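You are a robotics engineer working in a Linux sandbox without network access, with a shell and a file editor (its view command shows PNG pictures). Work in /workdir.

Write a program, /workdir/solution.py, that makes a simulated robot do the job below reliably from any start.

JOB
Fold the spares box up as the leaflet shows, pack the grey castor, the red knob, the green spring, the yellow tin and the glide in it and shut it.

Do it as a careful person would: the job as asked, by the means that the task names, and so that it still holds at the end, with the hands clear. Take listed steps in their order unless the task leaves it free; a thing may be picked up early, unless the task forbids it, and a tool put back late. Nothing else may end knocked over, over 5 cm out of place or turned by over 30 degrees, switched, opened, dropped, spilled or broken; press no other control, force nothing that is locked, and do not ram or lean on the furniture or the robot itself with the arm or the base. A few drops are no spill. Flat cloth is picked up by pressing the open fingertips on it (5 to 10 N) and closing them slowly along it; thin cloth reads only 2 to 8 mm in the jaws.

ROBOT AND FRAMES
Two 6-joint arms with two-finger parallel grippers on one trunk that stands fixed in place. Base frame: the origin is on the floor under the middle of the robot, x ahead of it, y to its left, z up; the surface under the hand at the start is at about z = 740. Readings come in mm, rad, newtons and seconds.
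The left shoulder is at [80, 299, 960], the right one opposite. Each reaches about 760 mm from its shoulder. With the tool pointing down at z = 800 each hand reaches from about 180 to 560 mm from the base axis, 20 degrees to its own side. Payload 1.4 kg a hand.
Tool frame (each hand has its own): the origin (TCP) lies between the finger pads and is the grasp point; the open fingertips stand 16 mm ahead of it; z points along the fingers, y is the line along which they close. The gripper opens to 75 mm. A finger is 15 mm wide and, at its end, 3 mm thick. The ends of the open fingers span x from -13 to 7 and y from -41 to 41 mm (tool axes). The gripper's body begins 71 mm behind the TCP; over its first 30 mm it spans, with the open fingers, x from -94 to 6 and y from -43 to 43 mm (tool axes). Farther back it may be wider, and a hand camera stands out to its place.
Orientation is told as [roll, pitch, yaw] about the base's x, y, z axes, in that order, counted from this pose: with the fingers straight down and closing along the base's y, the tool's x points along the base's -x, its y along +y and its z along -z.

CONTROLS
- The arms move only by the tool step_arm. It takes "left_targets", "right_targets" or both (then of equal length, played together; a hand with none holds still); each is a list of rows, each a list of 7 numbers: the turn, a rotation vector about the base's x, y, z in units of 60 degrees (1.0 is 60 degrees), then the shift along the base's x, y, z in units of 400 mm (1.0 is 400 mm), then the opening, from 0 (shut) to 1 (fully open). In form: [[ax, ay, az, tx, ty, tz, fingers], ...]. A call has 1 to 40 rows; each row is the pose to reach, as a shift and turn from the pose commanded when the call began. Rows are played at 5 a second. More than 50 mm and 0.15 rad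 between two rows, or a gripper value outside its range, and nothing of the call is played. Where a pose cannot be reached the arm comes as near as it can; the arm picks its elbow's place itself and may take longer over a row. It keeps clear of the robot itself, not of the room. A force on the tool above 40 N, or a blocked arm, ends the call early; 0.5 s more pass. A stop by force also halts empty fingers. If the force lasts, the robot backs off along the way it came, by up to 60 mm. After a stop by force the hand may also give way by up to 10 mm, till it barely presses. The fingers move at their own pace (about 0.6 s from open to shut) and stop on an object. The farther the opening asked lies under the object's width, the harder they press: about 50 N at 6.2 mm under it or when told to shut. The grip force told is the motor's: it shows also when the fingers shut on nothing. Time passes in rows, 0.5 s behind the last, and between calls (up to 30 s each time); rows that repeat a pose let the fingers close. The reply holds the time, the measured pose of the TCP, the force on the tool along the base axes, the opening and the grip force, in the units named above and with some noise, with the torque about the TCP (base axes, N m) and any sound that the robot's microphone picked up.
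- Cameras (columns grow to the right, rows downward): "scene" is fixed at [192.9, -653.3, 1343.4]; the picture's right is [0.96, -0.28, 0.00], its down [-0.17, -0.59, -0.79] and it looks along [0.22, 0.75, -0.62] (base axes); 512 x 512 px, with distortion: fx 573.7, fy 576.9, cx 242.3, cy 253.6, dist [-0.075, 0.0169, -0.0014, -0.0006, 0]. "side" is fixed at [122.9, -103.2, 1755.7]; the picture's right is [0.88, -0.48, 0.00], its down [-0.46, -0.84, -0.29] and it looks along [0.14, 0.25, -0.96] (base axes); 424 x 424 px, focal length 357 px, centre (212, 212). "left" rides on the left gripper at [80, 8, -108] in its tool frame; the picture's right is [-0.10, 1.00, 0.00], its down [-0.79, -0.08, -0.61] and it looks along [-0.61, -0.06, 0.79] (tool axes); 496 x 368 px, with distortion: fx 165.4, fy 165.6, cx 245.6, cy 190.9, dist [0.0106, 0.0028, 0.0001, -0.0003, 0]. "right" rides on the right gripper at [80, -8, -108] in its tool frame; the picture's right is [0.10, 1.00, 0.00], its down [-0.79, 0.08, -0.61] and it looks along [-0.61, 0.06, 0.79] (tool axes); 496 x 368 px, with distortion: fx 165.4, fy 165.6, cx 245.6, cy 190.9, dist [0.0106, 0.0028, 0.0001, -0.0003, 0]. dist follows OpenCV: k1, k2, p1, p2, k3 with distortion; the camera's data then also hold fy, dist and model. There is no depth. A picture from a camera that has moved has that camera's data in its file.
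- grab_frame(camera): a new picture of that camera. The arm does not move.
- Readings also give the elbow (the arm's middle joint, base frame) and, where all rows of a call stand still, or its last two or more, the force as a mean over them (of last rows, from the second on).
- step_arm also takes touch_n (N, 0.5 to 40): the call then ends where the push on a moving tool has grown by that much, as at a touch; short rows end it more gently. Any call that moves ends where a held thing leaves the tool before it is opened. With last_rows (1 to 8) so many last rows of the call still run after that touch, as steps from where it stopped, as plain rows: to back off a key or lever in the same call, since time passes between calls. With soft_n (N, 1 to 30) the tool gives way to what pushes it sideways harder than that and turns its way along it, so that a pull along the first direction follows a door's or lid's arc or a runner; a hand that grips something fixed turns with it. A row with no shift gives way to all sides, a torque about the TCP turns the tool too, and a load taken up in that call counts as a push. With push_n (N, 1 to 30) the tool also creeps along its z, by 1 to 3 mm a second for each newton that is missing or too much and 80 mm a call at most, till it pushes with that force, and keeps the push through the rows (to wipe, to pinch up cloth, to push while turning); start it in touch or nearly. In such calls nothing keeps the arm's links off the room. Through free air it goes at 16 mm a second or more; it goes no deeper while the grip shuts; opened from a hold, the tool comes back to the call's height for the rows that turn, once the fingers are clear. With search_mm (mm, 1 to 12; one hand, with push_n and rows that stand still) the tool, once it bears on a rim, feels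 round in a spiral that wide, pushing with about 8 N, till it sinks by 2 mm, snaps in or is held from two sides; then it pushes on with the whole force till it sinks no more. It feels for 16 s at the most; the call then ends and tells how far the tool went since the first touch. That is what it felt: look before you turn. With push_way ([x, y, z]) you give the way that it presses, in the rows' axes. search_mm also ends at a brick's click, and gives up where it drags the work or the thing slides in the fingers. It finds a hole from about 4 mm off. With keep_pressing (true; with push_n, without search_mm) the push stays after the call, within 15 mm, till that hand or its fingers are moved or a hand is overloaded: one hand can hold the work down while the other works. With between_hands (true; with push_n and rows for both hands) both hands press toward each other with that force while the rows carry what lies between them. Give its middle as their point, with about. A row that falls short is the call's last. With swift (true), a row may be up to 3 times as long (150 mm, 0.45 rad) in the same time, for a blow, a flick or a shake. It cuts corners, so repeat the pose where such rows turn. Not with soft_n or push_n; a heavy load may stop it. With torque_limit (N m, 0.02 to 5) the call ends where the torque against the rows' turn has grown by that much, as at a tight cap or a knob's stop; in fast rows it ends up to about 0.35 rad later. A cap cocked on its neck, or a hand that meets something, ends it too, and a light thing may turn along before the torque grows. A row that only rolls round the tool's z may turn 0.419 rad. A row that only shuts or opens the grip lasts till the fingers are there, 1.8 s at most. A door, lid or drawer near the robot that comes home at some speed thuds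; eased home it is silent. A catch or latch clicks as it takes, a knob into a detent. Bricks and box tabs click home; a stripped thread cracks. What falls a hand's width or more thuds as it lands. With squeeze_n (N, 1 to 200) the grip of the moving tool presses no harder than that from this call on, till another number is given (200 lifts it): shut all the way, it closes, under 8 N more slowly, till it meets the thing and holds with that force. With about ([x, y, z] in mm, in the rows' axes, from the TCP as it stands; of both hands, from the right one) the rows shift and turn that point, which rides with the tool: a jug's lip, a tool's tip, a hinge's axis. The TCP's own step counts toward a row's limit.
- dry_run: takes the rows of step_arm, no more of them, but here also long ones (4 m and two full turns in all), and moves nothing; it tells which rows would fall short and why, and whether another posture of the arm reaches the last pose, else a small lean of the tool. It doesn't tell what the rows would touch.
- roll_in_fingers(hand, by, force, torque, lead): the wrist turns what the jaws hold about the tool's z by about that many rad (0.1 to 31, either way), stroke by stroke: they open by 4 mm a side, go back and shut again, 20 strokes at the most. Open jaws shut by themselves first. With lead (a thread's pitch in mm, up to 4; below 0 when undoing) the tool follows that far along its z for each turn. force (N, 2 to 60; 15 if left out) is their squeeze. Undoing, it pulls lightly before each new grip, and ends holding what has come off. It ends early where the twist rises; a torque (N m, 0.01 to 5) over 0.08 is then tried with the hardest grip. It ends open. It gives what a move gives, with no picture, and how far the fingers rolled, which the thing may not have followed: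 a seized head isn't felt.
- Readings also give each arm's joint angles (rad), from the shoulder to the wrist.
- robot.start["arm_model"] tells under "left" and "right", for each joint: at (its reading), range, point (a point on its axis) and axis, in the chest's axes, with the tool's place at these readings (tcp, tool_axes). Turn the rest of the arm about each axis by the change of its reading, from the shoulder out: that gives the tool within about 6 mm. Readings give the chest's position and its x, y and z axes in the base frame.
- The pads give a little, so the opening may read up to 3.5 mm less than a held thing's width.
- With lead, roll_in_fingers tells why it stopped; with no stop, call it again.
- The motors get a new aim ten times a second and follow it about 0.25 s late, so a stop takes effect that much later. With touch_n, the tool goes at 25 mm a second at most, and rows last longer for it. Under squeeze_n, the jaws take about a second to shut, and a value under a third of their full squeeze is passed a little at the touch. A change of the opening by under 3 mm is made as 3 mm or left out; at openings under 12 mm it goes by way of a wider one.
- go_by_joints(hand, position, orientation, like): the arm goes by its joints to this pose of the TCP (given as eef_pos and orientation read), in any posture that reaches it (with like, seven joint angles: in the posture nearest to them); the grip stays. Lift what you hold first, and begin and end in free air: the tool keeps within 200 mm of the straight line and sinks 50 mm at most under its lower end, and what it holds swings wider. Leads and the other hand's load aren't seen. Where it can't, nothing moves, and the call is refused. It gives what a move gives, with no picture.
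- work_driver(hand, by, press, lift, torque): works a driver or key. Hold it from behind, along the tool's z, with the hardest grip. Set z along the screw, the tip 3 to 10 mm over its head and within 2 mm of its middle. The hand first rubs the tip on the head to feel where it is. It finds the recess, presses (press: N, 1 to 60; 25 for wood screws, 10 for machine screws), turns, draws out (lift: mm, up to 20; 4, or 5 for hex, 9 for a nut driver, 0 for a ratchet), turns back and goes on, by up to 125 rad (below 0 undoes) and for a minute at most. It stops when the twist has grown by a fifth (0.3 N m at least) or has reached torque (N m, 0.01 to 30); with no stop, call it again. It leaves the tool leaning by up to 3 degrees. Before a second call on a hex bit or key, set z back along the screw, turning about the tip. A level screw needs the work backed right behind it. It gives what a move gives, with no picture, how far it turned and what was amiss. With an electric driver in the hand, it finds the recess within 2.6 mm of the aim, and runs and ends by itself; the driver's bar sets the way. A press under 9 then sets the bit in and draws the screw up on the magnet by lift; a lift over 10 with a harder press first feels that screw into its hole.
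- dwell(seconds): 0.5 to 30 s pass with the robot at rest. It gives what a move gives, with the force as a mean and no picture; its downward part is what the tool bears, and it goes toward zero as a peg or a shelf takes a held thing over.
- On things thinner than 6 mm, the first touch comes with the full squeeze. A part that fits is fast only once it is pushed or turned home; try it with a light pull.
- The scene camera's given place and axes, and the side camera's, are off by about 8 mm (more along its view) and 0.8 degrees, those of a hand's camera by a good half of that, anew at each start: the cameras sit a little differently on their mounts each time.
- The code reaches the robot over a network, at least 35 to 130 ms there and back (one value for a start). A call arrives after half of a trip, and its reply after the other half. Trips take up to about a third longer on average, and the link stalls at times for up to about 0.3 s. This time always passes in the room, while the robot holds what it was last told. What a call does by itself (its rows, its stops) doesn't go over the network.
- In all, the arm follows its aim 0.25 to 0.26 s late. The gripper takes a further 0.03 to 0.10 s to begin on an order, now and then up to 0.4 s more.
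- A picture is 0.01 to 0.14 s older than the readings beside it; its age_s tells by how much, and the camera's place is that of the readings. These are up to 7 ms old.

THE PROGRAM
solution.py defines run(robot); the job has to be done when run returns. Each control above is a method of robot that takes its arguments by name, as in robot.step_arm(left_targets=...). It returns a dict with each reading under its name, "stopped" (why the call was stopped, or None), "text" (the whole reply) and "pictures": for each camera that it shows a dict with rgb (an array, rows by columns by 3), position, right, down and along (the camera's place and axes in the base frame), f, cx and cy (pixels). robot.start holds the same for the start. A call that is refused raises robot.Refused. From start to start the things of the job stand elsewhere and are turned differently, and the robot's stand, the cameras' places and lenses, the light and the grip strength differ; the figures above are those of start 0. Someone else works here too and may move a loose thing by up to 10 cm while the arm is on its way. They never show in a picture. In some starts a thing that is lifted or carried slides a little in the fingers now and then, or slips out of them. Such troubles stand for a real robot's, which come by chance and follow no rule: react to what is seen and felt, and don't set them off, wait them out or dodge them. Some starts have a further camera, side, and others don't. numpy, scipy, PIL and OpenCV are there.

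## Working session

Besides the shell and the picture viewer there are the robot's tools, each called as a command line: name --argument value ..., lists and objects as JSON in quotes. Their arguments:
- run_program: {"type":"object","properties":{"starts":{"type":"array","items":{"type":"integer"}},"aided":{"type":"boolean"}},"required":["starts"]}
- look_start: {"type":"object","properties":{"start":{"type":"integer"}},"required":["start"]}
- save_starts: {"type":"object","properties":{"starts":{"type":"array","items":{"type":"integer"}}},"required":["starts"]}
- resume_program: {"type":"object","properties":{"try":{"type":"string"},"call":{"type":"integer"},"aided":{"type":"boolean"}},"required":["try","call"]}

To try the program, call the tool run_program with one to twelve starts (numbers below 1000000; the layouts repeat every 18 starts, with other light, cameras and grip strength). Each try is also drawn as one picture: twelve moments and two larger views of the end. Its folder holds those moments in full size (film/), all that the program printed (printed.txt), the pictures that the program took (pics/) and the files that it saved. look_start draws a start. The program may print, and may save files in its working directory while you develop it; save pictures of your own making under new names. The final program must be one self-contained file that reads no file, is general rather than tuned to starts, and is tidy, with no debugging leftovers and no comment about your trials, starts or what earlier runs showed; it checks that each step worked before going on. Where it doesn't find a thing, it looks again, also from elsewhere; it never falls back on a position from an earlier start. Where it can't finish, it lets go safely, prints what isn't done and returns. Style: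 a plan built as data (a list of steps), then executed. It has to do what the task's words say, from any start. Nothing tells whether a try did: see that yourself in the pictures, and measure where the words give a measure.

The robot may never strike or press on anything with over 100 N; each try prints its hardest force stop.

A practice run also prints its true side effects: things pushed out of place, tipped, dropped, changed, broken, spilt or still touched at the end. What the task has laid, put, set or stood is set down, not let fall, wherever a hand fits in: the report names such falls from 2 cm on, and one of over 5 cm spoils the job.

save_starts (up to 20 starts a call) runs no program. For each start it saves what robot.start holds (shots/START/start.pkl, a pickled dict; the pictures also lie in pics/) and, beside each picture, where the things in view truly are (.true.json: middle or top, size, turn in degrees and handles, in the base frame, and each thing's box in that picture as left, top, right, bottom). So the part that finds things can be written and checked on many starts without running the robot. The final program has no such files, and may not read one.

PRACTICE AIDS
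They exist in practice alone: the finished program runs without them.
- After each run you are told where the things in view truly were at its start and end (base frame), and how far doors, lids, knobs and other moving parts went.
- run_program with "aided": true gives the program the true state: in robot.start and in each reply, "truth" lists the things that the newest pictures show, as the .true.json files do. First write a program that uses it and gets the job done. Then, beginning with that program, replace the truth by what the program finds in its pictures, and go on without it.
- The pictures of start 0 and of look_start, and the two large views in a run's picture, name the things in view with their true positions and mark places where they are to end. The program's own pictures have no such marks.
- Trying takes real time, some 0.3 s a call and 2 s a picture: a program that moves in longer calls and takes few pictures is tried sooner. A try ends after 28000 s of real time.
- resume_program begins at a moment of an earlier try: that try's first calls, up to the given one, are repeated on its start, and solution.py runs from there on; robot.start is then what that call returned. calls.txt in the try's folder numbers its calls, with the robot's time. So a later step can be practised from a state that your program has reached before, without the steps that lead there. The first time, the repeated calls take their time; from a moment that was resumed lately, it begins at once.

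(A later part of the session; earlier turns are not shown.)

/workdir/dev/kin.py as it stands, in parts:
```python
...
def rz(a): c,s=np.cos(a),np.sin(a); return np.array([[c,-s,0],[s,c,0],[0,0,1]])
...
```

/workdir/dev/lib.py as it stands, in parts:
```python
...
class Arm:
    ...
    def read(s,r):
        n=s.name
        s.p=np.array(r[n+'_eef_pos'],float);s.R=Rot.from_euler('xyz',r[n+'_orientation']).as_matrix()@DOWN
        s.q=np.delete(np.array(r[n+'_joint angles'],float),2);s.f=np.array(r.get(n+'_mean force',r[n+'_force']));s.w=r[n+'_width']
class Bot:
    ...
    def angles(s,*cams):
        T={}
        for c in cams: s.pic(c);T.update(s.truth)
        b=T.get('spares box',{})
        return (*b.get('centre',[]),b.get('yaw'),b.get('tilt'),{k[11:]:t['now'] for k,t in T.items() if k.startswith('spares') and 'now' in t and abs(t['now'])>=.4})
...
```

View /workdir/tmp/a.png

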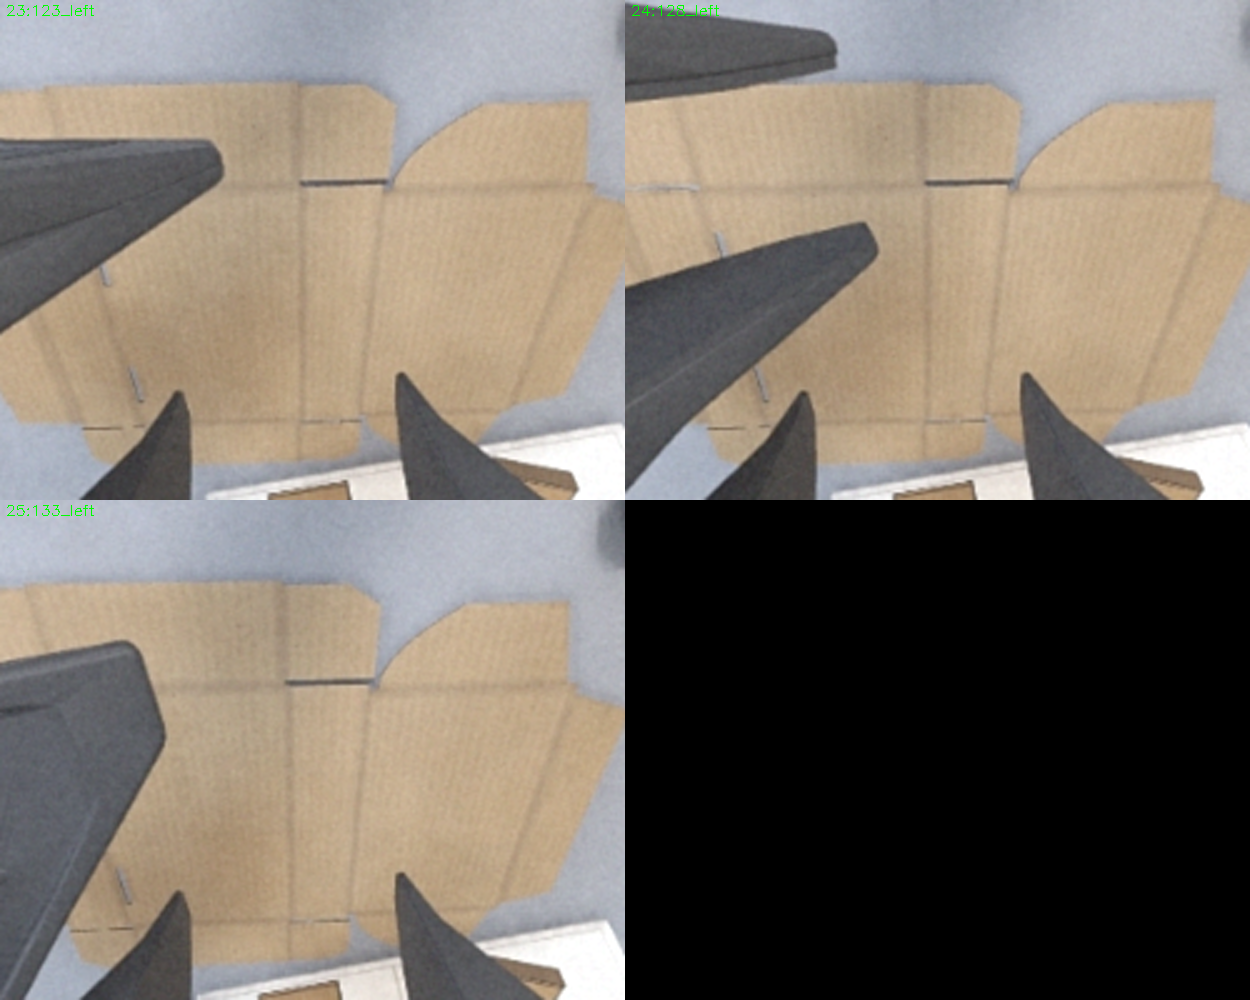

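```bash
cd /workdir && python3 - <<'E'
import pickle,json,glob,numpy as np
b,D=pickle.load(open('runs/012_start13/cal.pkl','rb'))
print(b)
print({k:(v if k!='rgb' else v.shape) for k,v in D[1][1].items()})
print({k:(v if k!='rgb' else v.shape) for k,v in D[0][1].items()})
f=sorted(glob.glob('shots/13/**/*scene.true.json',recursive=True))[0]
T=json.load(open(f))
T=T if isinstance(T,list) else T.get('things',T)
for t in T: print({k:v for k,v in t.items() if k not in('box',)})
s=pickle.load(open('shots/13/start.pkl','rb'));print(s.keys())
E
```

```text
{'name': 'spares box', 'centre': [447.0, -7.0, 741.0], 'size': [193.0, 153.0, 3.0], 'yaw': -8.0, 'tilt': 0, 'foot_top_z': [740.0, 743.0]}
{'position': array([364.3, 178.7, 895.5]), 'right': array([ 0.1147,  0.9915, -0.0616]), 'down': array([ 0.6044, -0.0204,  0.7964]), 'along': array([ 0.7883, -0.1286, -0.6016]), 'f': 165.4, 'cx': 245.6, 'cy': 190.9, 'fy': 165.6, 'dist': array([ 0.0106,  0.0028,  0.0001, -0.0003,  0.    ]), 'model': 'radial', 'age_s': 0.04, 'rgb': (368, 496, 3)}
{'position': array([-206.8,  989.2, 1541.4]), 'right': array([-0.8664, -0.4993,  0.    ]), 'down': array([-0.2667,  0.4627, -0.8455]), 'along': array([ 0.4222, -0.7325, -0.534 ]), 'f': 626.6, 'cx': 242.3, 'cy': 253.6, 'fy': 630.1, 'dist': array([-0.075 ,  0.0169, -0.0014, -0.0006,  0.    ]), 'model': 'radial', 'age_s': 0.1, 'rgb': (512, 512, 3)}
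{'name': 'spares box', 'centre': [447.0, -7.0, 741.0], 'size': [193.0, 153.0, 3.0], 'yaw': -8.0, 'tilt': 0, 'foot_top_z': [740.0, 743.0]}
{'name': 'grey castor', 'centre': [350.0, -300.0, 760.0], 'size': [46.0, 16.0, 53.0], 'yaw': -85.0, 'tilt': 90, 'foot_top_z': [752.0, 768.0]}
{'name': 'spares box inside', 'top': [447.0, -6.0, 743.0], 'size': [166.0, 116.0], 'yaw': -8.0}
{'name': 'red knob', 'centre': [505.0, -276.0, 756.0], 'size': [43.0, 43.0, 32.0], 'yaw': -177.0, 'tilt': 0, 'foot_top_z': [740.0, 772.0]}
{'name': 'green spring', 'centre': [330.0, -375.0, 753.0], 'size': [28.0, 27.0, 36.0], 'yaw': -130.0, 'tilt': 90, 'foot_top_z': [740.0, 767.0]}
{'name': 'yellow tin', 'centre': [299.0, 302.0, 751.0], 'size': [47.0, 47.0, 22.0], 'yaw': 9.0, 'tilt': 0, 'foot_top_z': [740.0, 762.0]}
{'name': 'glide', 'centre': [272.0, 389.0, 760.0], 'size': [42.0, 42.0, 40.0], 'yaw': 79.0, 'tilt': 0, 'foot_top_z': [740.0, 780.0]}
{'name': 'spares box left back ear', 'centre': [340.0, 112.0, 741.0], 'handles': [[354.0, 133.0, 741.0]], 'moves': 'turns', 'axis': [0.99, -0.15, 0.0], 'pivot': [335.0, 83.0, 741.0], 'now': 0.0, 'shut_open': [90.0, 0.0]}
{'name': 'spares box inner wall', 'centre': [423.0, -168.0, 741.0], 'handles': [[420.0, -186.0, 741.0]], 'moves': 'turns', 'axis': [-0.99, 0.15, 0.0], 'pivot': [427.0, -142.0, 741.0], 'now': -0.0, 'shut_open': [90.0, 0.0]}
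{'name': 'spares box wall top', 'centre': [427.0, -139.0, 741.0], 'moves': 'turns', 'axis': [-0.99, 0.15, 0.0], 'pivot': [428.0, -136.0, 741.0], 'now': -0.0, 'shut_open': [90.0, 0.0]}
{'name': 'spares box left front ear', 'centre': [310.0, -91.0, 741.0], 'handles': [[317.0, -115.0, 741.0]], 'moves': 'turns', 'axis': [-0.99, 0.15, 0.0], 'pivot': [314.0, -62.0, 741.0], 'now': -0.0, 'shut_open': [90.0, 0.0]}
{'name': 'spares box front wall', 'centre': [432.0, -110.0, 741.0], 'moves': 'turns', 'axis': [-0.99, 0.15, 0.0], 'pivot': [436.0, -83.0, 741.0], 'now': -0.0, 'shut_open': [90.0, 0.0]}
{'name': 'spares box left side', 'centre': [325.0, 11.0, 741.0], 'moves': 'turns', 'axis': [0.15, 0.99, 0.0], 'pivot': [352.0, 7.0, 741.0], 'now': 0.0, 'shut_open': [90.0, 0.0]}
{'name': 'grey castor wheels', 'centre': [327.0, -302.0, 760.0], 'moves': 'turns', 'axis': [0.0, 0.0, 1.0], 'pivot': [327.0, -302.0, 760.0], 'now': -0.0, 'shut_open': [0.0, 360.0]}
{'name': 'spares box left lid wing', 'centre': [366.0, 211.0, 741.0], 'handles': [[351.0, 226.0, 741.0]], 'moves': 'turns', 'axis': [0.15, 0.99, 0.0], 'pivot': [386.0, 205.0, 741.0], 'now': 0.0, 'shut_open': [90.0, 0.0]}
{'name': 'spares box back wall', 'centre': [462.0, 95.0, 741.0], 'moves': 'turns', 'axis': [0.99, -0.15, 0.0], 'pivot': [458.0, 68.0, 741.0], 'now': -0.0, 'shut_open': [90.0, 0.0]}
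dict_keys(['stopped', 'text', 'time_s', 'left_eef_pos', 'left_orientation', 'left_force', 'left_ft_torque', 'left_width', 'left_grip_force', 'left_joint angles', 'left_elbow', 'right_eef_pos', 'right_orientation', 'right_force', 'right_ft_torque', 'right_width', 'right_grip_force', 'right_joint angles', 'right_elbow', 'chest position', 'chest axes', 'pictures', 'arm_model'])
```

```bash
cd /workdir && cat > dev/vis.py <<'E'
import numpy as np, cv2
from scipy.spatial.transform import Rotation as Rot
from kin import *
HALF=1.5
def mirrored(half): return half+[(-x,y) for x,y in half[::-1]]
def make_panels():
    P={'base':(None,(0,0),0,mirrored([(96.6,-76.5),(96.6,76.5)])),
       'front':('base',(0,-1),76.5,mirrored([(95,-129.5),(95,-76.5)])),
       'top':('front',(0,-1),129.5,mirrored([(95,-136.6),(95,-129.5)])),
       'inner':('top',(0,-1),136.6,mirrored([(91,-189.5),(91,-136.6)])),
       'back':('base',(0,1),76.5,mirrored([(95,76.5),(95,129.5)])),
       'lid':('back',(0,1),129.5,mirrored([(92,129.5),(92,272.5)])),
       'flap':('lid',(0,1),272.5,mirrored([(88,272.5),(75,317)]))}
    for s,n in ((1,'+'),(-1,'-')):
        P['side'+n]=('base',(s,0),96.6,[(s*x,y) for x,y in [(96.6,-73.3),(149.6,-73.3),(149.6,73.3),(96.6,73.3)]])
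        for t,m in ((1,'back ear'),(-1,'front ear')):
            P[m+n]=('side'+n,(0,t),73.3,[(s*x,t*y) for x,y in [(98.5,73.3),(148,73.3),(148,115.5),(137,132.5),(98.5,132.5)]])
        P['wing'+n]=('lid',(s,0),92,[(s*x,y) for x,y in [(92,131),(108,139),(123,156),(135,180),(135,250),(92,268)]])
    return P
PANELS=make_panels()
def rigid(R=np.eye(3),p=(0,0,0)):
    T=np.eye(4);T[:3,:3]=R;T[:3,3]=p;return T
def apply(T,P): return np.asarray(P,float)@T[:3,:3].T+T[:3,3]
def inverse(T): return rigid(T[:3,:3].T,-T[:3,:3].T@T[:3,3])
def turn(v):
    v=np.asarray(v,float);return cv2.Rodrigues(v)[0]
def panel_frames(angles):
    T={}
    for name,(parent,way,dist,_) in PANELS.items():
        if parent is None: T[name]=np.eye(4);continue
        h=np.array([*way,0.])*dist;R=turn(np.array([way[1],-way[0],0.])*np.radians(angles.get(name,0.)))
        T[name]=T[parent]@rigid(R,h-R@h)
    return T
def outline(name):
    V=np.array(PANELS[name][3],float)
    return V if np.sum(V[:,0]*np.roll(V[:,1],-1)-V[:,1]*np.roll(V[:,0],-1))>0 else V[::-1]
def prism(name):
    V=outline(name);E=np.roll(V,-1,0)-V;N=np.c_[E[:,1],-E[:,0]]/np.hypot(*E.T)[:,None]
    return np.vstack([[0,0,1,HALF],[0,0,-1,HALF],np.c_[N,0*N[:,0],np.sum(N*V,1)]])
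def edge_samples(name,step=6):
    V=outline(name);out=[]
    for a,b in zip(V,np.roll(V,-1,0)):
        L=np.hypot(*(b-a));n=max(1,int((L-4)/step))
        for u in (np.arange(n)+.5)/n:
            p=a+(b-a)*(2+u*(L-4))/L
            out+=[[*p,z,*(b-a)/L,0] for z in (HALF,-HALF)]
    return np.array(out)
PRISMS={n:prism(n) for n in PANELS};SAMPLES={n:edge_samples(n) for n in PANELS}
class Lens:
    def __init__(s,pic):
        s.f=np.array([pic['f'],pic.get('fy',pic['f'])]);s.c=np.array([pic['cx'],pic['cy']]);s.k=np.array(pic.get('dist',np.zeros(5)),float)
        s.size=np.array(pic['rgb'].shape[1::-1])
        U,_,V=np.linalg.svd(np.c_[pic['right'],pic['down'],pic['along']]);s.pose=rigid(U@V,pic['position'])
    def warp(s,n):
        x,y=n[...,0],n[...,1];r=np.minimum(x*x+y*y,6.);k1,k2,p1,p2,k3=s.k;g=1+r*(k1+r*(k2+r*k3))
        return np.stack([x*g+2*p1*x*y+p2*(r+2*x*x),y*g+p1*(r+2*y*y)+2*p2*x*y],-1)
    def pixels(s,P): return s.warp(P[...,:2]/np.maximum(P[...,2:],1.))*s.f+s.c
    def rays(s,uv):
        d=(np.asarray(uv,float)-s.c)/s.f;n=d.copy()
        for _ in range(5): n=n+d-s.warp(n)
        return np.concatenate([n,np.ones_like(n[...,:1])],-1)
def cast(frames,rays):
    """frames: panel->camera. first face met by each ray: depth, panel no., normal"""
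    depth=np.full(len(rays),np.inf);who=np.full(len(rays),-1);normal=np.zeros((len(rays),3))
    for i,(name,T) in enumerate(frames.items()):
        N=PRISMS[name][:,:3]@T[:3,:3].T;d=PRISMS[name][:,3]+N@T[:3,3]
        den=rays@N.T;t=d/np.where(abs(den)<1e-9,1e-9,den)
        tin=np.where(den<0,t,-np.inf);f=tin.argmax(1);tin=tin.max(1);tout=np.where(den>=0,t,np.inf).min(1)
        hit=(tin<tout)&(tin>0)&(tin<depth);depth[hit]=tin[hit];who[hit]=i;normal[hit]=N[f[hit]]
    return depth,who,normal
def sample(img,uv):
    uv=uv.astype(np.float32);sh=uv.shape[:-1];uv=uv.reshape(sh[0],-1,2)
    return cv2.remap(img,uv[...,0],uv[...,1],cv2.INTER_LINEAR,borderMode=cv2.BORDER_REPLICATE).reshape(*sh,*img.shape[2:])
def silhouette(lens,frames):
    who=np.concatenate([np.full(len(SAMPLES[n]),i) for i,n in enumerate(frames)]);S=np.vstack([SAMPLES[n] for n in frames])
    P=np.vstack([apply(T,SAMPLES[n][:,:3]) for n,T in frames.items()]);D=np.vstack([SAMPLES[n][:,3:]@T[:3,:3].T for n,T in frames.items()])
    uv=lens.pixels(P);t=lens.pixels(P+D)-uv;l=np.hypot(*t.T)
    ok=(P[:,2]>25)&(uv>6).all(1)&(uv<lens.size-7).all(1)&(l*P[:,2]/lens.f[0]>.25)
    who,S,P,uv,t=who[ok],S[ok],P[ok],uv[ok],t[ok]/l[ok,None];n=np.c_[t[:,1],-t[:,0]]
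    hit=np.array([cast(frames,lens.rays(uv+n*k))[1]>=0 for k in (-5,-2.5,-.15,.15,2.5,5)])
    a=hit[:3].all(0)&~hit[3:].any(0);b=hit[3:].all(0)&~hit[:3].any(0);n[b]*=-1;ok=a|b
    return who[ok],S[ok,:3],uv[ok],n[ok]
def find_edges(img,uv,n,span):
    k=np.arange(-span-3,span+4.);t=np.c_[-n[:,1],n[:,0]]
    C=np.mean([sample(img,uv[:,None]+t[:,None]*j+n[:,None]*k[:,None]) for j in (-1.2,0,1.2)],0)
    u=C[...,0]-C[...,2];g=(u[:,:-4]+u[:,1:-3]*1.5-u[:,3:-1]*1.5-u[:,4:])/2.5
    a,b=C[:,:-6],C[:,6:];ch=lambda c:(c[...,0]-c[...,2])/(c[...,0]+c[...,2]+10)
    m=g[:,1:-1];good=(m>=g[:,:-2])&(m>g[:,2:])&(m>12)&(ch(a)>.09)&(ch(b)<ch(a)-.12)&(ch(b)<.08)&(b[...,2]>a[...,2]*1.08)
    sc=np.where(good,np.minimum(m,45)*np.exp(-.7*(k[3:-3]/span)**2),0);j=sc.argmax(1);i=np.arange(len(uv))
    l,c,r=g[i,j],g[i,j+1],g[i,j+2]
    return k[3+j]+np.clip(.5*(l-r)/np.minimum(l-2*c+r,-1e-6),-.5,.5),sc.max(1)>0
def draw(pic,frames,scale=2,marks=()):
    lens=Lens(pic);im=cv2.resize(pic['rgb'][...,::-1].copy(),None,fx=scale,fy=scale,interpolation=cv2.INTER_CUBIC)
    for n,T in frames.items():
        P=apply(T,edge_samples(n,3)[:,:3]);P=P[P[:,2]>20]
        if not len(P): continue
        P=P[cast(frames,P/P[:,2:])[0]>P[:,2]-1]
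        for u in lens.pixels(P): cv2.circle(im,tuple(np.clip(np.round((u+.5)*scale-.5),-9999,9999).astype(int)),0,(255,0,0),-1)
    for u in marks: cv2.circle(im,tuple(np.round((u+.5)*scale-.5).astype(int)),1,(0,255,0),-1)
    return im
def nudge(x): return rigid(turn(x[3:6]),x[:3])
def fit_camera(pic,box,angles={},spans=(24,16,10,6,4,3,3),prior=(8,.08),start=None):
    lens=Lens(pic);img=pic['rgb'].astype(np.float32);F=panel_frames(angles);x=np.zeros(6);W=np.diag(1/np.repeat(prior,3)**2)
    pose=lens.pose if start is None else start
    for span in spans:
        T=inverse(pose@nudge(x))@box
        who,S,uv,n=silhouette(lens,{k:T@v for k,v in F.items()})
        d,ok=find_edges(img,uv,n,span);who,S,n=who[ok],S[ok],n[ok];seen=uv[ok]+n*d[ok,None]
        Fs=np.array(list(F.values()))[who];B=np.einsum('nij,nj->ni',Fs[:,:3,:3],S)+Fs[:,:3,3]
        res=lambda x:np.sum((lens.pixels(apply(inverse(pose@nudge(x))@box,B))-seen)*n,1)
        for s in (span/2,span/4,max(.6,span/8)):
            r=res(x);J=np.array([(res(x+e)-r)/e.sum() for e in np.diag([.01]*3+[1e-4]*3)]).T;w=1/(1+(r/s)**2)/s**2
            H=J.T@(J*w[:,None])*.2+W;x=x-np.linalg.solve(H,J.T@(w*r)*.2+W@x)
    return pose@nudge(x),dict(r=res(x),seen=seen,who=who,S=S,n=n,H=H,total=len(ok))
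E
cat > tmp/cal1.py <<'E'
import sys;sys.path.insert(0,'dev')
from vis import *
import pickle,time
out={}
for run in ('012_start13','012_start3'):
    b,D=pickle.load(open(f'runs/{run}/cal.pkl','rb'));box=rigid(rz(np.radians(b['yaw'])),[*b['centre'][:2],741.5]);ims=[];out[run]=[]
    for i,d in enumerate(D[1:]):
        t=time.time();T,o=fit_camera(d[1],box);E=inverse(Lens(d[1]).pose)@T
        out[run].append((T,o))
        if i%4==0: print(d[0],len(o['r']),o['total'],'%.2f'%np.median(abs(o['r'])),T[:3,3]-d[1]['position'],np.degrees(Rot.from_matrix(T[:3,:3]@Lens(d[1]).pose[:3,:3].T).as_rotvec()),'%.2f'%(time.time()-t))
        if i in (3,30): ims.append(draw(d[1],{k:inverse(T)@box@v for k,v in panel_frames({}).items()},2,o['seen']))
pickle.dump(out,open('tmp/fits.pkl','wb'))
cv2.imwrite('tmp/a.png',np.vstack(ims))
E
python3 tmp/cal1.py
```

```text
left 100 135 0.15 [-1.3  4.7  2.2] [ 2.5  0.5 -2.7] 0.15
left 176 223 0.16 [1.9 4.1 1.9] [ 1.8 -0.1 -3.3] 0.19
left 94 148 0.18 [ 7.3 -0.4  0.9] [ 1.4 -0.8 -3. ] 0.15
left 145 200 0.16 [8.9 3.2 2.5] [ 1.9 -0.2 -3.3] 0.17
left 183 226 0.26 [-1.6  6.9 -1.1] [ 2.5 -0.4 -3.2] 0.19
left 97 127 0.22 [5.9 6.1 0.9] [ 3.7 -0.9 -2.3] 0.12
right 130 159 0.17 [-8.2 -4.   1.9] [ 2.7  0.4 -2.6] 0.17
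right 120 153 0.21 [-3.2  4.1  3.4] [ 0.9 -1.2 -4.1] 0.15
right 183 244 0.26 [-8.7 -2.8  8.6] [ 0.6  0.6 -4.1] 0.19
right 118 174 0.14 [-9.  -4.4  2.4] [ 2.8  0.3 -2.5] 0.17
right 101 151 0.13 [-9.2 -6.1  4.6] [ 0.9  0.7 -3.5] 0.14
left 79 172 0.32 [ 3.7 -1.3  3. ] [ 0.3 -0.1  2.9] 0.17
left 122 234 0.21 [-4.1  1.2 -1.6] [ 0.2 -2.3  2.5] 0.19
left 98 120 0.17 [-4.9  2.9  3.8] [ 0.6 -1.1  2.4] 0.13
left 124 139 0.16 [-5.8 -1.4  1.9] [-0.  -1.3  2.5] 0.17
left 104 139 0.31 [-4.5 -3.4  0.7] [ 0.7 -2.2  2.6] 0.16
left 121 173 0.17 [-6.5 -0.4  1.8] [ 0.2 -1.9  2.4] 0.17
right 98 145 0.16 [-6.3  2.   3.4] [ 1.9 -1.6 -1.7] 0.15
right 99 216 0.45 [-11.8  -3.8   3. ] [ 0.2 -2.5 -2.5] 0.19
right 124 170 0.15 [-11.9   6.9  -0.1] [ 1.1 -2.2 -2.5] 0.17
right 104 135 0.25 [-12.4   3.1  -0.2] [ 2.1 -1.5 -2.2] 0.14
right 157 219 0.16 [-8.4 -3.9  1.6] [ 0.6 -1.5 -2.7] 0.19
```

View /workdir/tmp/a.png

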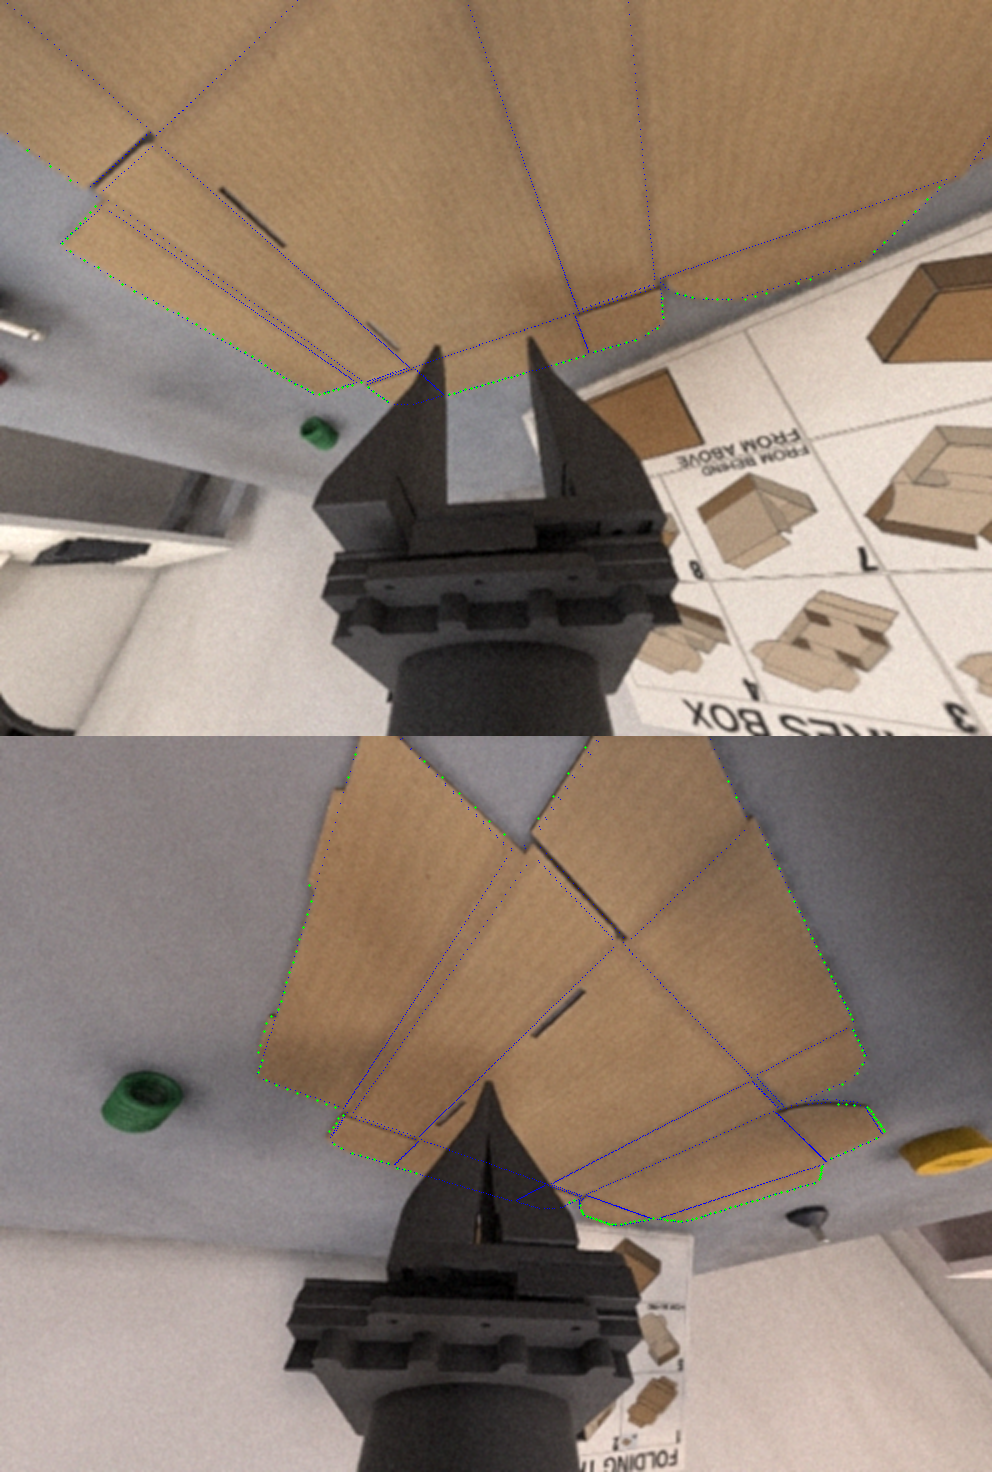

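```bash
cd /workdir && cat > tmp/cal2.py <<'E'
import sys;sys.path.insert(0,'dev')
import vis
from vis import *
import pickle
fits=pickle.load(open('tmp/fits.pkl','rb'))
s=4;X,Y=np.meshgrid(np.arange(-160,160,1/s),np.arange(-200,325,1/s));G=np.stack([X,Y,0*X+1.5],-1)
acc=np.zeros((*X.shape,3));W=np.zeros(X.shape)
for run in fits:
    b,D=pickle.load(open(f'runs/{run}/cal.pkl','rb'));box=rigid(rz(np.radians(b['yaw'])),[*b['centre'][:2],741.5])
    for d,(T,o) in zip(D[1:],fits[run]):
        if np.median(abs(o['r']))>.25: continue
        L=Lens(d[1]);P=apply(inverse(T)@box,G);uv=L.pixels(P);im=sample(d[1]['rgb'].astype(np.float32),uv)
        h=T[2,3]-743;r=np.linalg.norm(P,axis=-1)
        hand=cv2.dilate(((d[1]['rgb'].max(2)<75)&(np.arange(368)[:,None]>150)).astype(np.float32),np.ones((7,7)))
        w=(P[...,2]>30)*(uv>3).all(-1)*(uv<L.size-4).all(-1)*(h/r)**8*(150/r)**4*(sample(hand,uv)<.1)
        acc+=im*w[...,None];W+=w
m=(acc/np.maximum(W,1e-12)[...,None])[...,::-1]
m=np.clip((m-40)*1.5,0,255).astype(np.uint8)
for n in PANELS:
    for p in edge_samples(n,2)[::2,:2]: cv2.circle(m,(int(round((p[0]+160)*s)),int(round((p[1]+200)*s))),0,(255,0,0),-1)
m=cv2.transpose(m)
cv2.imwrite('tmp/mos.png',m);cv2.imwrite('tmp/a.png',np.vstack([m[:480,:1050],m[-480:,:1050][::-1],m[:400,1050:],m[-400:,1050:][::-1]]))
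E
python3 tmp/cal2.py
```

```text
(no output)
```

View /workdir/tmp/a.png

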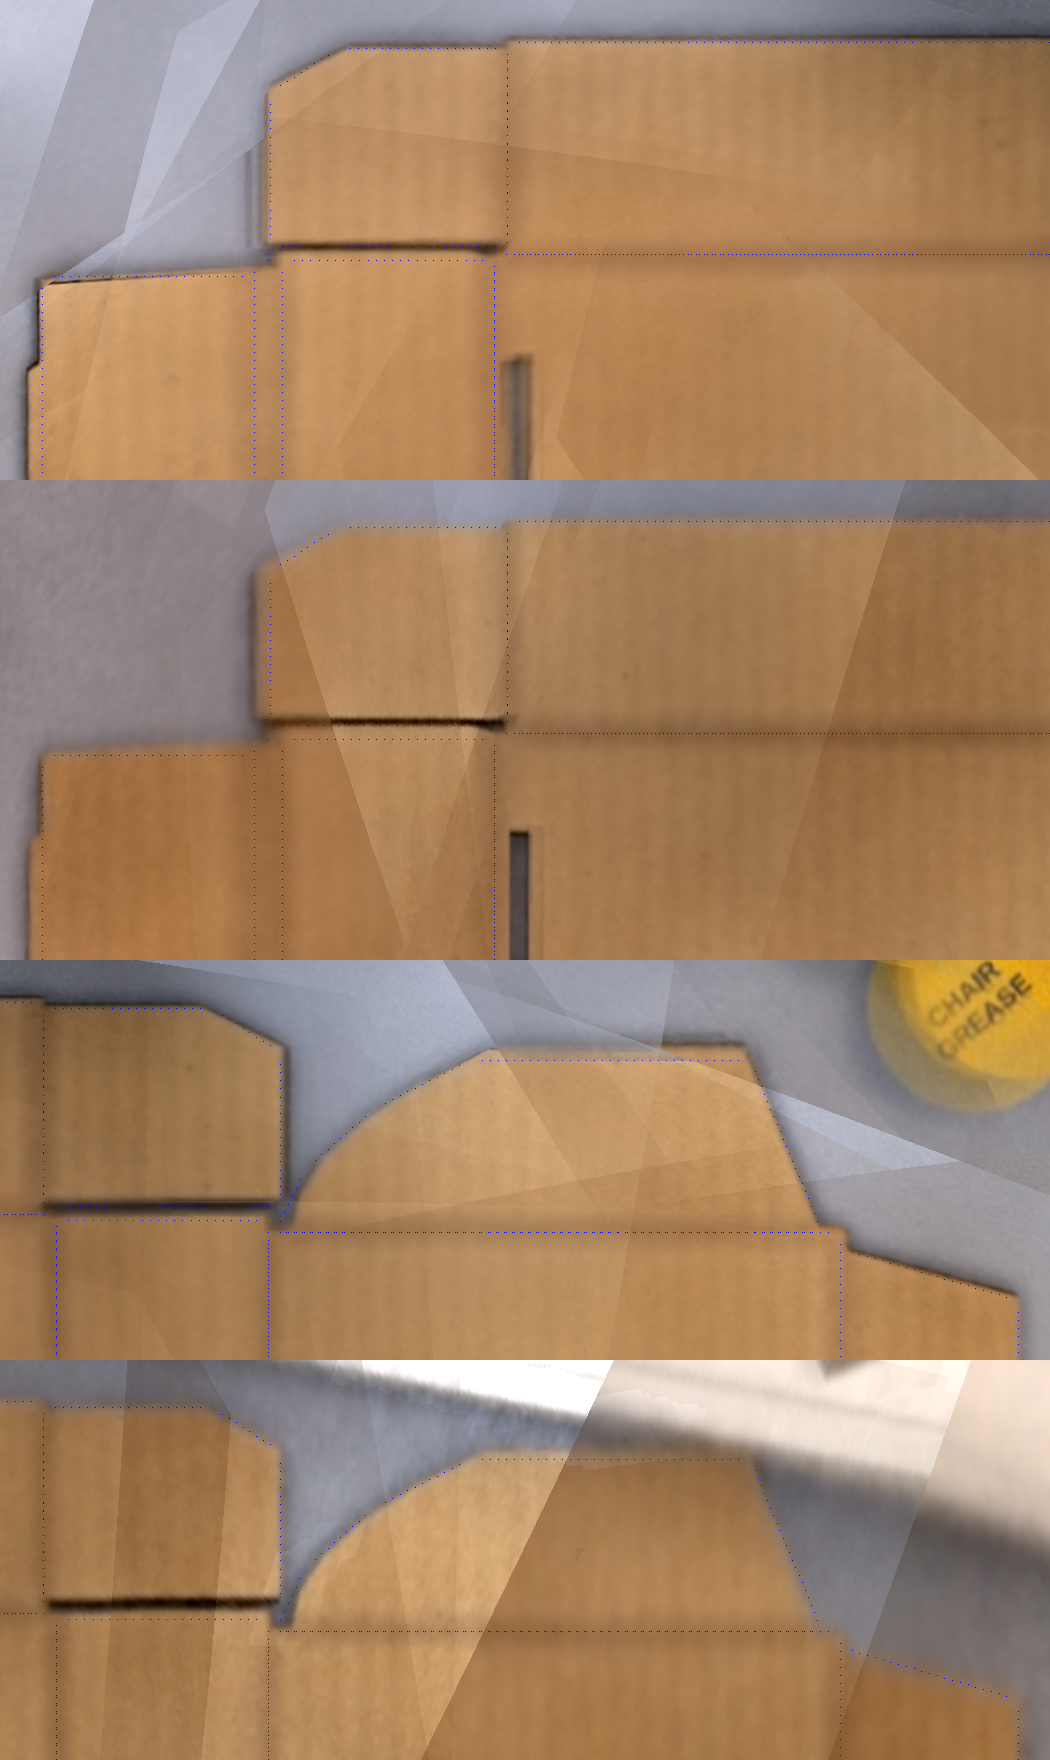

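```bash
cd /workdir && cat > tmp/cal3.py <<'E'
import sys;sys.path.insert(0,'dev')
import vis
from vis import *
import pickle
fits=pickle.load(open('tmp/fits.pkl','rb'))
g=dict(side=150,ex=148.3,ey=133,cx=137.5,cy=114,i0=93.5,i1=90,iy=-189.7,tab=-193,lx=93.4,ly=273.5,f0=88,f1=76,fy=317,w0=135.8,w1=141,w2=155,w3=184,wx=137.5,w4=249,w5=267)
def panels(g):
    P={'base':(None,(0,0),0,mirrored([(96.6,-76.5),(96.6,76.5)])),
       'front':('base',(0,-1),76.5,mirrored([(96.6,-129.5),(96.6,-76.5)])),
       'top':('front',(0,-1),129.5,mirrored([(g['i0'],-136.6),(g['i0'],-129.5)])),
       'inner':('top',(0,-1),136.6,mirrored([(g['i1'],g['iy']),(g['i0'],-136.6)])),
       'back':('base',(0,1),76.5,mirrored([(96.6,76.5),(96.6,129.5)])),
       'lid':('back',(0,1),129.5,mirrored([(g['lx'],129.5),(g['lx'],g['ly'])])),
       'flap':('lid',(0,1),272.5,mirrored([(g['f0'],g['ly']),(g['f1'],g['fy'])]))}
    for s,n in ((1,'+'),(-1,'-')):
        P['tab'+n]=('inner',(0,-1),189.5,[(s*x,y) for x,y in [(36,g['iy']),(36,g['tab']),(68,g['tab']),(68,g['iy'])]])
        P['side'+n]=('base',(s,0),96.6,[(s*x,y) for x,y in [(96.6,-73.3),(g['side'],-73.3),(g['side'],73.3),(96.6,73.3)]])
        for t,m in ((1,'back ear'),(-1,'front ear')):
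            P[m+n]=('side'+n,(0,t),73.3,[(s*x,t*y) for x,y in [(99.5,73.3),(g['ex'],73.3),(g['ex'],g['cy']),(g['cx'],g['ey']),(99.5,g['ey'])]])
        P['wing'+n]=('lid',(s,0),92,[(s*x,y) for x,y in [(g['lx'],g['w0']),(107,g['w1']),(122,g['w2']),(g['wx'],g['w3']),(g['wx'],g['w4']),(g['lx'],g['w5'])]])
    return P
def setg(g):
    vis.PANELS.clear();vis.PANELS.update(panels(g))
    for n in PANELS: PRISMS[n]=prism(n);SAMPLES[n]=edge_samples(n)
def bary(who,S):
    out=[];names=list(PANELS)
    for w,s in zip(who,S):
        V=outline(names[w]);E=np.roll(V,-1,0)-V;u=np.clip(np.sum((s[:2]-V)*E,1)/np.sum(E*E,1),0,1);k=np.linalg.norm(V+E*u[:,None]-s[:2],axis=1).argmin();out.append((w,k,u[k]))
    return out
data=[]
for run in fits:
    b,D=pickle.load(open(f'runs/{run}/cal.pkl','rb'));box=rigid(rz(np.radians(b['yaw'])),[*b['centre'][:2],741.5])
    data+=[[d[1],box,T,run] for d,(T,o) in zip(D[1:],fits[run])]
for it in range(3):
    setg(g);obs=[]
    for d in data:
        d[2],o=fit_camera(d[0],d[1],spans=(5,3),start=d[2],prior=(20,.2));obs.append((o,bary(o['who'],o['S'])))
    outs=[]
    for k in [None]+list(g):
        vis.PANELS.update(panels({**g,k:g.get(k,0)+.01}));outs.append([outline(n) for n in PANELS])
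    H=np.eye(len(g))/4;G=np.zeros(len(g))
    for d,(o,ba) in zip(data,obs):
        L=Lens(d[0])
        def res(O,x):
            B=np.array([[*(O[w][k]*(1-u)+O[w][(k+1)%len(O[w])]*u),z] for (w,k,u),z in zip(ba,o['S'][:,2])])
            return np.sum((L.pixels(apply(inverse(d[2]@nudge(x))@d[1],B))-o['seen'])*o['n'],1)
        r=res(outs[0],np.zeros(6));Jg=np.array([(res(O,np.zeros(6))-r)/.01 for O in outs[1:]]).T;Jx=np.array([(res(outs[0],e)-r)/e.sum() for e in np.diag([.01]*3+[1e-4]*3)]).T
        w=np.sqrt(1/(1+(r/.6)**2))/.6;r,Jg,Jx=r*w,Jg*w[:,None],Jx*w[:,None]
        Pm=np.eye(len(r))-Jx@np.linalg.pinv(Jx);H+=Jg.T@Pm@Jg;G+=Jg.T@Pm@r
    for k in ('side','iy','fy'): i=list(g).index(k);H[i,i]+=300
    dg=-np.linalg.solve(H,G);g={k:round(float(v+e),2) for (k,v),e in zip(g.items(),dg)}
    print(np.median(abs(np.concatenate([o['r'] for o,_ in obs]))),g)
E
python3 tmp/cal3.py
python3 - <<'E'
import sys;sys.path.insert(0,'/workdir/tmp');sys.path.insert(0,'/workdir/dev')
import json,glob,numpy as np,collections
from kin import *
A=collections.defaultdict(list)
for i in range(18):
    T={}
    for f in glob.glob(f'/workdir/shots/{i}/**/*.true.json',recursive=True):
        t=json.load(open(f));t=t if isinstance(t,list) else t.get('things',t)
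        T.update({x['name']:x for x in t})
    if 'spares box' not in T: continue
    P={k:v for k,v in T.items() if k.startswith('spares box ') and 'pivot' in v}
    b=T['spares box'];yaw=np.radians(b['yaw'])
    if 'spares box lid flap' in P and 'spares box inner wall' in P:
        d=np.array(P['spares box lid flap']['pivot'])-P['spares box inner wall']['pivot'];yaw=np.arctan2(-d[0],d[1])
    else: continue
    for k,v in P.items(): A[k].append(np.r_[(np.array(v['pivot'])-b['centre'])@rz(yaw),(np.array(v['centre'])-b['centre'])@rz(yaw)])
np.set_printoptions(precision=2)
for k,v in sorted(A.items()): print(k,len(v),np.mean(v,0)[[0,1,3,4]])
E
```

```text
0.13134980517608014 {'side': 149.96, 'ex': 148.05, 'ey': 133.62, 'cx': 137.96, 'cy': 114.07, 'i0': 93.84, 'i1': 90.81, 'iy': -189.41, 'tab': -192.37, 'lx': 93.04, 'ly': 273.6, 'f0': 87.3, 'f1': 75.54, 'fy': 317.18, 'w0': 136.15, 'w1': 141.33, 'w2': 157.3, 'w3': 185.22, 'wx': 137.11, 'w4': 248.85, 'w5': 266.38}
0.10149920846791011 {'side': 149.92, 'ex': 147.98, 'ey': 133.76, 'cx': 137.99, 'cy': 113.98, 'i0': 93.89, 'i1': 90.92, 'iy': -189.11, 'tab': -192.03, 'lx': 92.93, 'ly': 273.68, 'f0': 87.19, 'f1': 75.42, 'fy': 317.37, 'w0': 136.0, 'w1': 141.5, 'w2': 157.84, 'w3': 185.52, 'wx': 137.04, 'w4': 248.89, 'w5': 266.43}
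0.09648235599525778 {'side': 149.87, 'ex': 147.92, 'ey': 133.72, 'cx': 137.97, 'cy': 113.9, 'i0': 93.86, 'i1': 90.91, 'iy': -188.85, 'tab': -191.78, 'lx': 92.88, 'ly': 273.77, 'f0': 87.16, 'f1': 75.37, 'fy': 317.54, 'w0': 135.77, 'w1': 141.6, 'w2': 157.99, 'w3': 185.55, 'wx': 137.01, 'w4': 248.95, 'w5': 266.51}
spares box back wall 2 [  0.08  75.91  -0.01 103.17]
spares box front wall 3 [  -0.1   -76.57    0.01 -103.81]
spares box inner wall 5 [  -0.12 -136.5     0.03 -162.53]
spares box left back ear 3 [-123.96   73.42 -122.97  102.6 ]
spares box left front ear 2 [-124.08  -73.42 -123.17 -102.85]
spares box left lid wing 4 [ -92.02  201.24 -112.28  204.51]
spares box left side 1 [ -96.77    0.03 -123.33   -0.76]
spares box lid 4 [  0.21 129.23   0.03 201.35]
spares box lid flap 5 [ -0.12 272.52  -0.09 294.75]
spares box right front ear 1 [ 123.47  -72.92  123.02 -103.28]
spares box right lid wing 4 [ 92.14 201.27 112.18 204.62]
spares box wall top 5 [  -0.02 -129.61    0.03 -133.22]
```

```bash
cd /workdir && python3 - <<'E'
s=open('dev/vis.py').read()
a=s.index('def make_panels');b=s.index('PANELS=make_panels()')
s=s[:a]+'''def make_panels():
    P={'base':(None,(0,0),0,mirrored([(96.6,-76.5),(96.6,76.5)])),
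       'front':('base',(0,-1),76.5,mirrored([(96.6,-129.5),(96.6,-76.5)])),
       'top':('front',(0,-1),129.5,mirrored([(93.8,-136.6),(93.8,-129.5)])),
       'inner':('top',(0,-1),136.6,mirrored([(90.9,-189.2),(93.8,-136.6)])),
       'back':('base',(0,1),76.5,mirrored([(96.6,76.5),(96.6,129.5)])),
       'lid':('back',(0,1),129.5,mirrored([(92.9,129.5),(92.9,273.4)])),
       'flap':('lid',(0,1),272.5,mirrored([(87.2,273.4),(75.4,317.2)]))}
    for s,n in ((1,'+'),(-1,'-')):
        flip=lambda V,t=1:[(s*x,t*y) for x,y in V]
        P['tab'+n]=('inner',(0,-1),189.2,flip([(36,-189.2),(36,-192.1),(68,-192.1),(68,-189.2)]))
        P['side'+n]=('base',(s,0),96.6,flip([(96.6,-73.3),(149.8,-73.3),(149.8,73.3),(96.6,73.3)]))
        for t,m in ((1,'back ear'),(-1,'front ear')):
            P[m+n]=('side'+n,(0,t),73.3,flip([(99.5,73.3),(147.9,73.3),(147.9,113.9),(138,133.7),(99.5,133.7)],t))
        P['wing'+n]=('lid',(s,0),92,flip([(92.9,135.5),(107,141.3),(122,157.7),(137,185.3),(137,248.7),(92.9,266.2)]))
    return P
'''+s[b:]
open('dev/vis.py','w').write(s)
E
python3 tmp/cal1.py >/dev/null
cat > tmp/cal4.py <<'E'
import sys;sys.path.insert(0,'dev')
from vis import *
import pickle
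from scipy.optimize import least_squares
np.set_printoptions(precision=2)
fits=pickle.load(open('tmp/fits.pkl','rb'))
KP=np.array([75,72,75,21,18,15.])
def chain(side,q):
    H=np.pi/2;out=[]
    A=rz(q[0]);p=np.array([60.,-300,960]);out.append((p,np.array([0,0,1.])));p=p+A@[20,0,0]
    out.append((p,A[:,1]));A=A@ry(q[1]);p=p+A@[0,0,264]
    out.append((p,A[:,1]));A=A@ry(q[2]-H);p=p+A@[245,0,60]
    out.append((p,A[:,1]));A=A@ry(q[3]-H);p=p+A@[0,0,-74]
    out.append((p,-A[:,0]));A=A@rx(H-q[4]);out.append((p,-A[:,2]));A=A@rz(-q[5]);out.append((p+A@[0,0,-70],None))
    return out
def grav(q):
    C=chain(-1,q);P=[c[0] for c in C];M=[((P[1]+P[2])/2,1.4,1),((P[2]+P[3])/2,1.,2),((P[3]+P[4])/2,.45,3),(P[4],.4,4),(P[6],.75,5)]
    return np.array([sum(np.cross(p-P[j],[0,0,-9.81e-3*m])@C[j][1] for p,m,k in M if k>=j) for j in range(6)])
for run in fits:
    b,D=pickle.load(open(f'runs/{run}/cal.pkl','rb'));box=rigid(rz(np.radians(b['yaw'])),[*b['centre'][:2],741.5])
    for name,side in (('left',1),('right',-1)):
        rows=[(d,T,o) for d,(T,o) in zip(D[1:],fits[run]) if d[0]==name]
        print(run,name,'fk err',np.abs([fk(side,d[2])[0]-d[3][0] for d,_,_ in rows]).max())
        G=[grav(d[2]) for d,_,_ in rows];Gm=np.mean(G,0)
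        lag=[KP*(ik(side,*d[4])-d[2]) for d,_,_ in rows]
        for mode in range(4):
            def res(x,raw=False):
                out=[]
                for (d,T,o),g,l in zip(rows,G,lag):
                    dq=x[:6]+(x[12:18]*g if mode else 0)+(x[18:24]*np.tanh(d[5][2]*1e3) if mode==2 else 0)+(x[18:24]*np.sin(d[2]-np.array([0,.6,0,1.5,1.5,0]))*3 if mode==3 else 0)
                    Tm=nudge(np.r_[x[24:26],0,0,0,0])@rigid(*fk(side,d[2]+dq)[::-1])@inverse(rigid(*fk(side,d[2])[::-1]))@Lens(d[1]).pose@nudge(x[6:12])
                    E=inverse(T)@Tm;e=np.r_[E[:3,3],Rot.from_matrix(E[:3,:3]).as_rotvec()]
                    if raw: out.append(np.r_[T[:3,:3]@e[:3],np.degrees(T[:3,:3]@e[3:])])
                    else: out.append(np.linalg.cholesky(np.linalg.inv(np.linalg.inv(o['H'])+np.diag([.3]*3+[.002]*3)**2)).T@e)
                return np.array(out) if raw else np.r_[np.concatenate(out),x/np.array([.04]*6+[4]*3+[.008]*3+[.01]*6+[.01]*6+[1,1])]
            s=least_squares(res,np.zeros(26),loss='soft_l1',x_scale=np.array([.04]*6+[4]*3+[.008]*3+[.01]*12+[1,1]));x=s.x
            print('  ',mode,'%.0f'%s.cost,np.median(abs(res(x,1)),0)*1.5,'off',np.degrees(x[:6]),'mnt',x[6:9],np.degrees(x[9:12]),'sag',x[13:17]*1e3,'x',x[18:24]*1e3 if mode>1 else '')
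print(Gm)
E
python3 tmp/cal4.py
```

```text
012_start13 left fk err 0.5681439299055455
   0 97 [1.06 1.06 1.33 0.38 0.42 0.2 ] off [-0.38  0.29  0.35  0.81  1.26 -3.81] mnt [-0.67 -0.44 -4.32] [-0.42 -0.06  0.04] sag [ 0.  0. -0.  0.] x 
   1 88 [0.97 0.98 0.9  0.34 0.23 0.22] off [-0.25 -1.22  0.68  0.88  1.36 -3.71] mnt [-0.35 -2.27 -1.4 ] [-0.42 -0.12 -0.01] sag [ 1.13  1.1   7.57 19.77] x 
   2 59 [0.64 0.8  0.71 0.36 0.15 0.1 ] off [-0.13 -0.81  0.36  0.89  1.37 -3.54] mnt [ 0.08 -2.36 -1.67] [-0.27 -0.11 -0.  ] sag [ 1.01  0.15 10.47  4.9 ] x [-3.47 -1.01  0.42 -0.02 -0.44 -0.54]
   3 63 [0.97 0.78 0.87 0.37 0.29 0.12] off [ 0.15  1.32  0.29  0.96  1.38 -3.7 ] mnt [ 0.4  -0.99 -1.89] [-0.36 -0.04  0.03] sag [-3.02  3.02 12.1   0.61] x [-4.25  8.16 -1.56  3.71 -5.8  -0.71]
012_start13 right fk err 0.6828377468081044
   0 82 [1.04 1.72 0.94 0.32 0.21 0.27] off [ 0.15  0.01  0.58 -1.04 -0.11  3.95] mnt [ -1.02   1.88 -10.84] [-0.03  0.23  0.38] sag [-0.  0. -0. -0.] x 
   1 69 [0.8  1.63 0.99 0.31 0.17 0.27] off [ 0.   -1.63  1.22 -1.07 -0.27  3.84] mnt [-0.62  0.64 -8.33] [0.01 0.15 0.25] sag [1.26 0.64 7.21 1.61] x 
   2 56 [1.07 2.04 1.02 0.29 0.23 0.21] off [ 0.03 -1.02  0.87 -1.12 -0.26  3.83] mnt [-0.87  1.35 -9.71] [0.05 0.19 0.31] sag [0.81 0.84 3.41 2.2 ] x [-2.37  0.62  0.11 -0.26 -1.42 -0.69]
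   3 68 [0.83 1.57 0.86 0.29 0.17 0.26] off [-0.04 -1.33  1.22 -1.09 -0.28  3.84] mnt [-0.63  0.66 -8.37] [0.01 0.15 0.25] sag [0.54 1.5  6.77 0.29] x [ 0.44  1.61 -0.5   0.41 -0.22  0.2 ]
012_start3 left fk err 0.8340758013606546
   0 85 [1.01 1.66 0.75 0.31 0.31 0.36] off [ 0.32 -0.31  1.32 -2.17  1.41  2.47] mnt [ 0.97  3.27 -5.83] [-0.14  0.38  0.13] sag [ 0. -0.  0.  0.] x 
   1 64 [0.92 1.12 0.77 0.21 0.25 0.33] off [ 0.22 -2.24  1.89 -2.18  1.36  2.33] mnt [ 1.45  2.21 -3.12] [-0.    0.34  0.08] sag [ 1.82  1.04  2.48 10.84] x 
   2 44 [0.93 0.69 0.74 0.23 0.19 0.17] off [ 0.23 -1.4   1.51 -2.3   1.45  2.33] mnt [ 1.91  2.4  -3.66] [0.   0.3  0.03] sag [0.78 1.26 3.34 9.86] x [-2.63  0.01 -1.96 -0.24 -0.01 -0.51]
   3 58 [0.97 1.35 0.65 0.2  0.22 0.21] off [ 0.56 -1.48  1.78 -1.9   1.46  2.38] mnt [ 1.78  2.74 -3.42] [-0.04  0.29  0.05] sag [ 0.84 -0.07 11.38  0.67] x [-3.08  1.44  1.55  4.31 -2.65  0.16]
012_start3 right fk err 0.7324683458250263
   0 74 [0.89 1.33 0.46 0.19 0.27 0.23] off [-0.07  0.53 -0.07 -2.84  0.62  2.38] mnt [ 1.6   2.21 -7.01] [-0.2   0.08  0.08] sag [ 0. -0.  0.  0.] x 
   1 62 [0.58 1.66 0.39 0.19 0.25 0.22] off [-0.05 -0.97  0.71 -2.74  0.6   2.38] mnt [ 1.7   0.69 -5.4 ] [-0.22  0.07  0.07] sag [ 1.46 -0.66  2.79 13.36] x 
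   2 44 [0.78 1.66 0.38 0.2  0.23 0.15] off [-0.08 -0.62  0.05 -2.52  0.59  2.36] mnt [ 1.89  0.16 -5.29] [-0.2   0.05  0.06] sag [ 1.22 -0.05  3.45  2.39] x [-2.55  0.07  0.54 -0.14 -1.77 -0.25]
   3 61 [0.53 1.78 0.36 0.19 0.26 0.17] off [-0.1  -1.1   0.78 -2.74  0.63  2.38] mnt [ 1.71  0.35 -4.91] [-0.24  0.07  0.07] sag [ 1.4  -0.54  3.11  1.91] x [ 0.48  0.63  0.18 -0.44 -3.45  0.2 ]
[ 0.    8.72  4.78  0.38  0.02 -0.  ]
```

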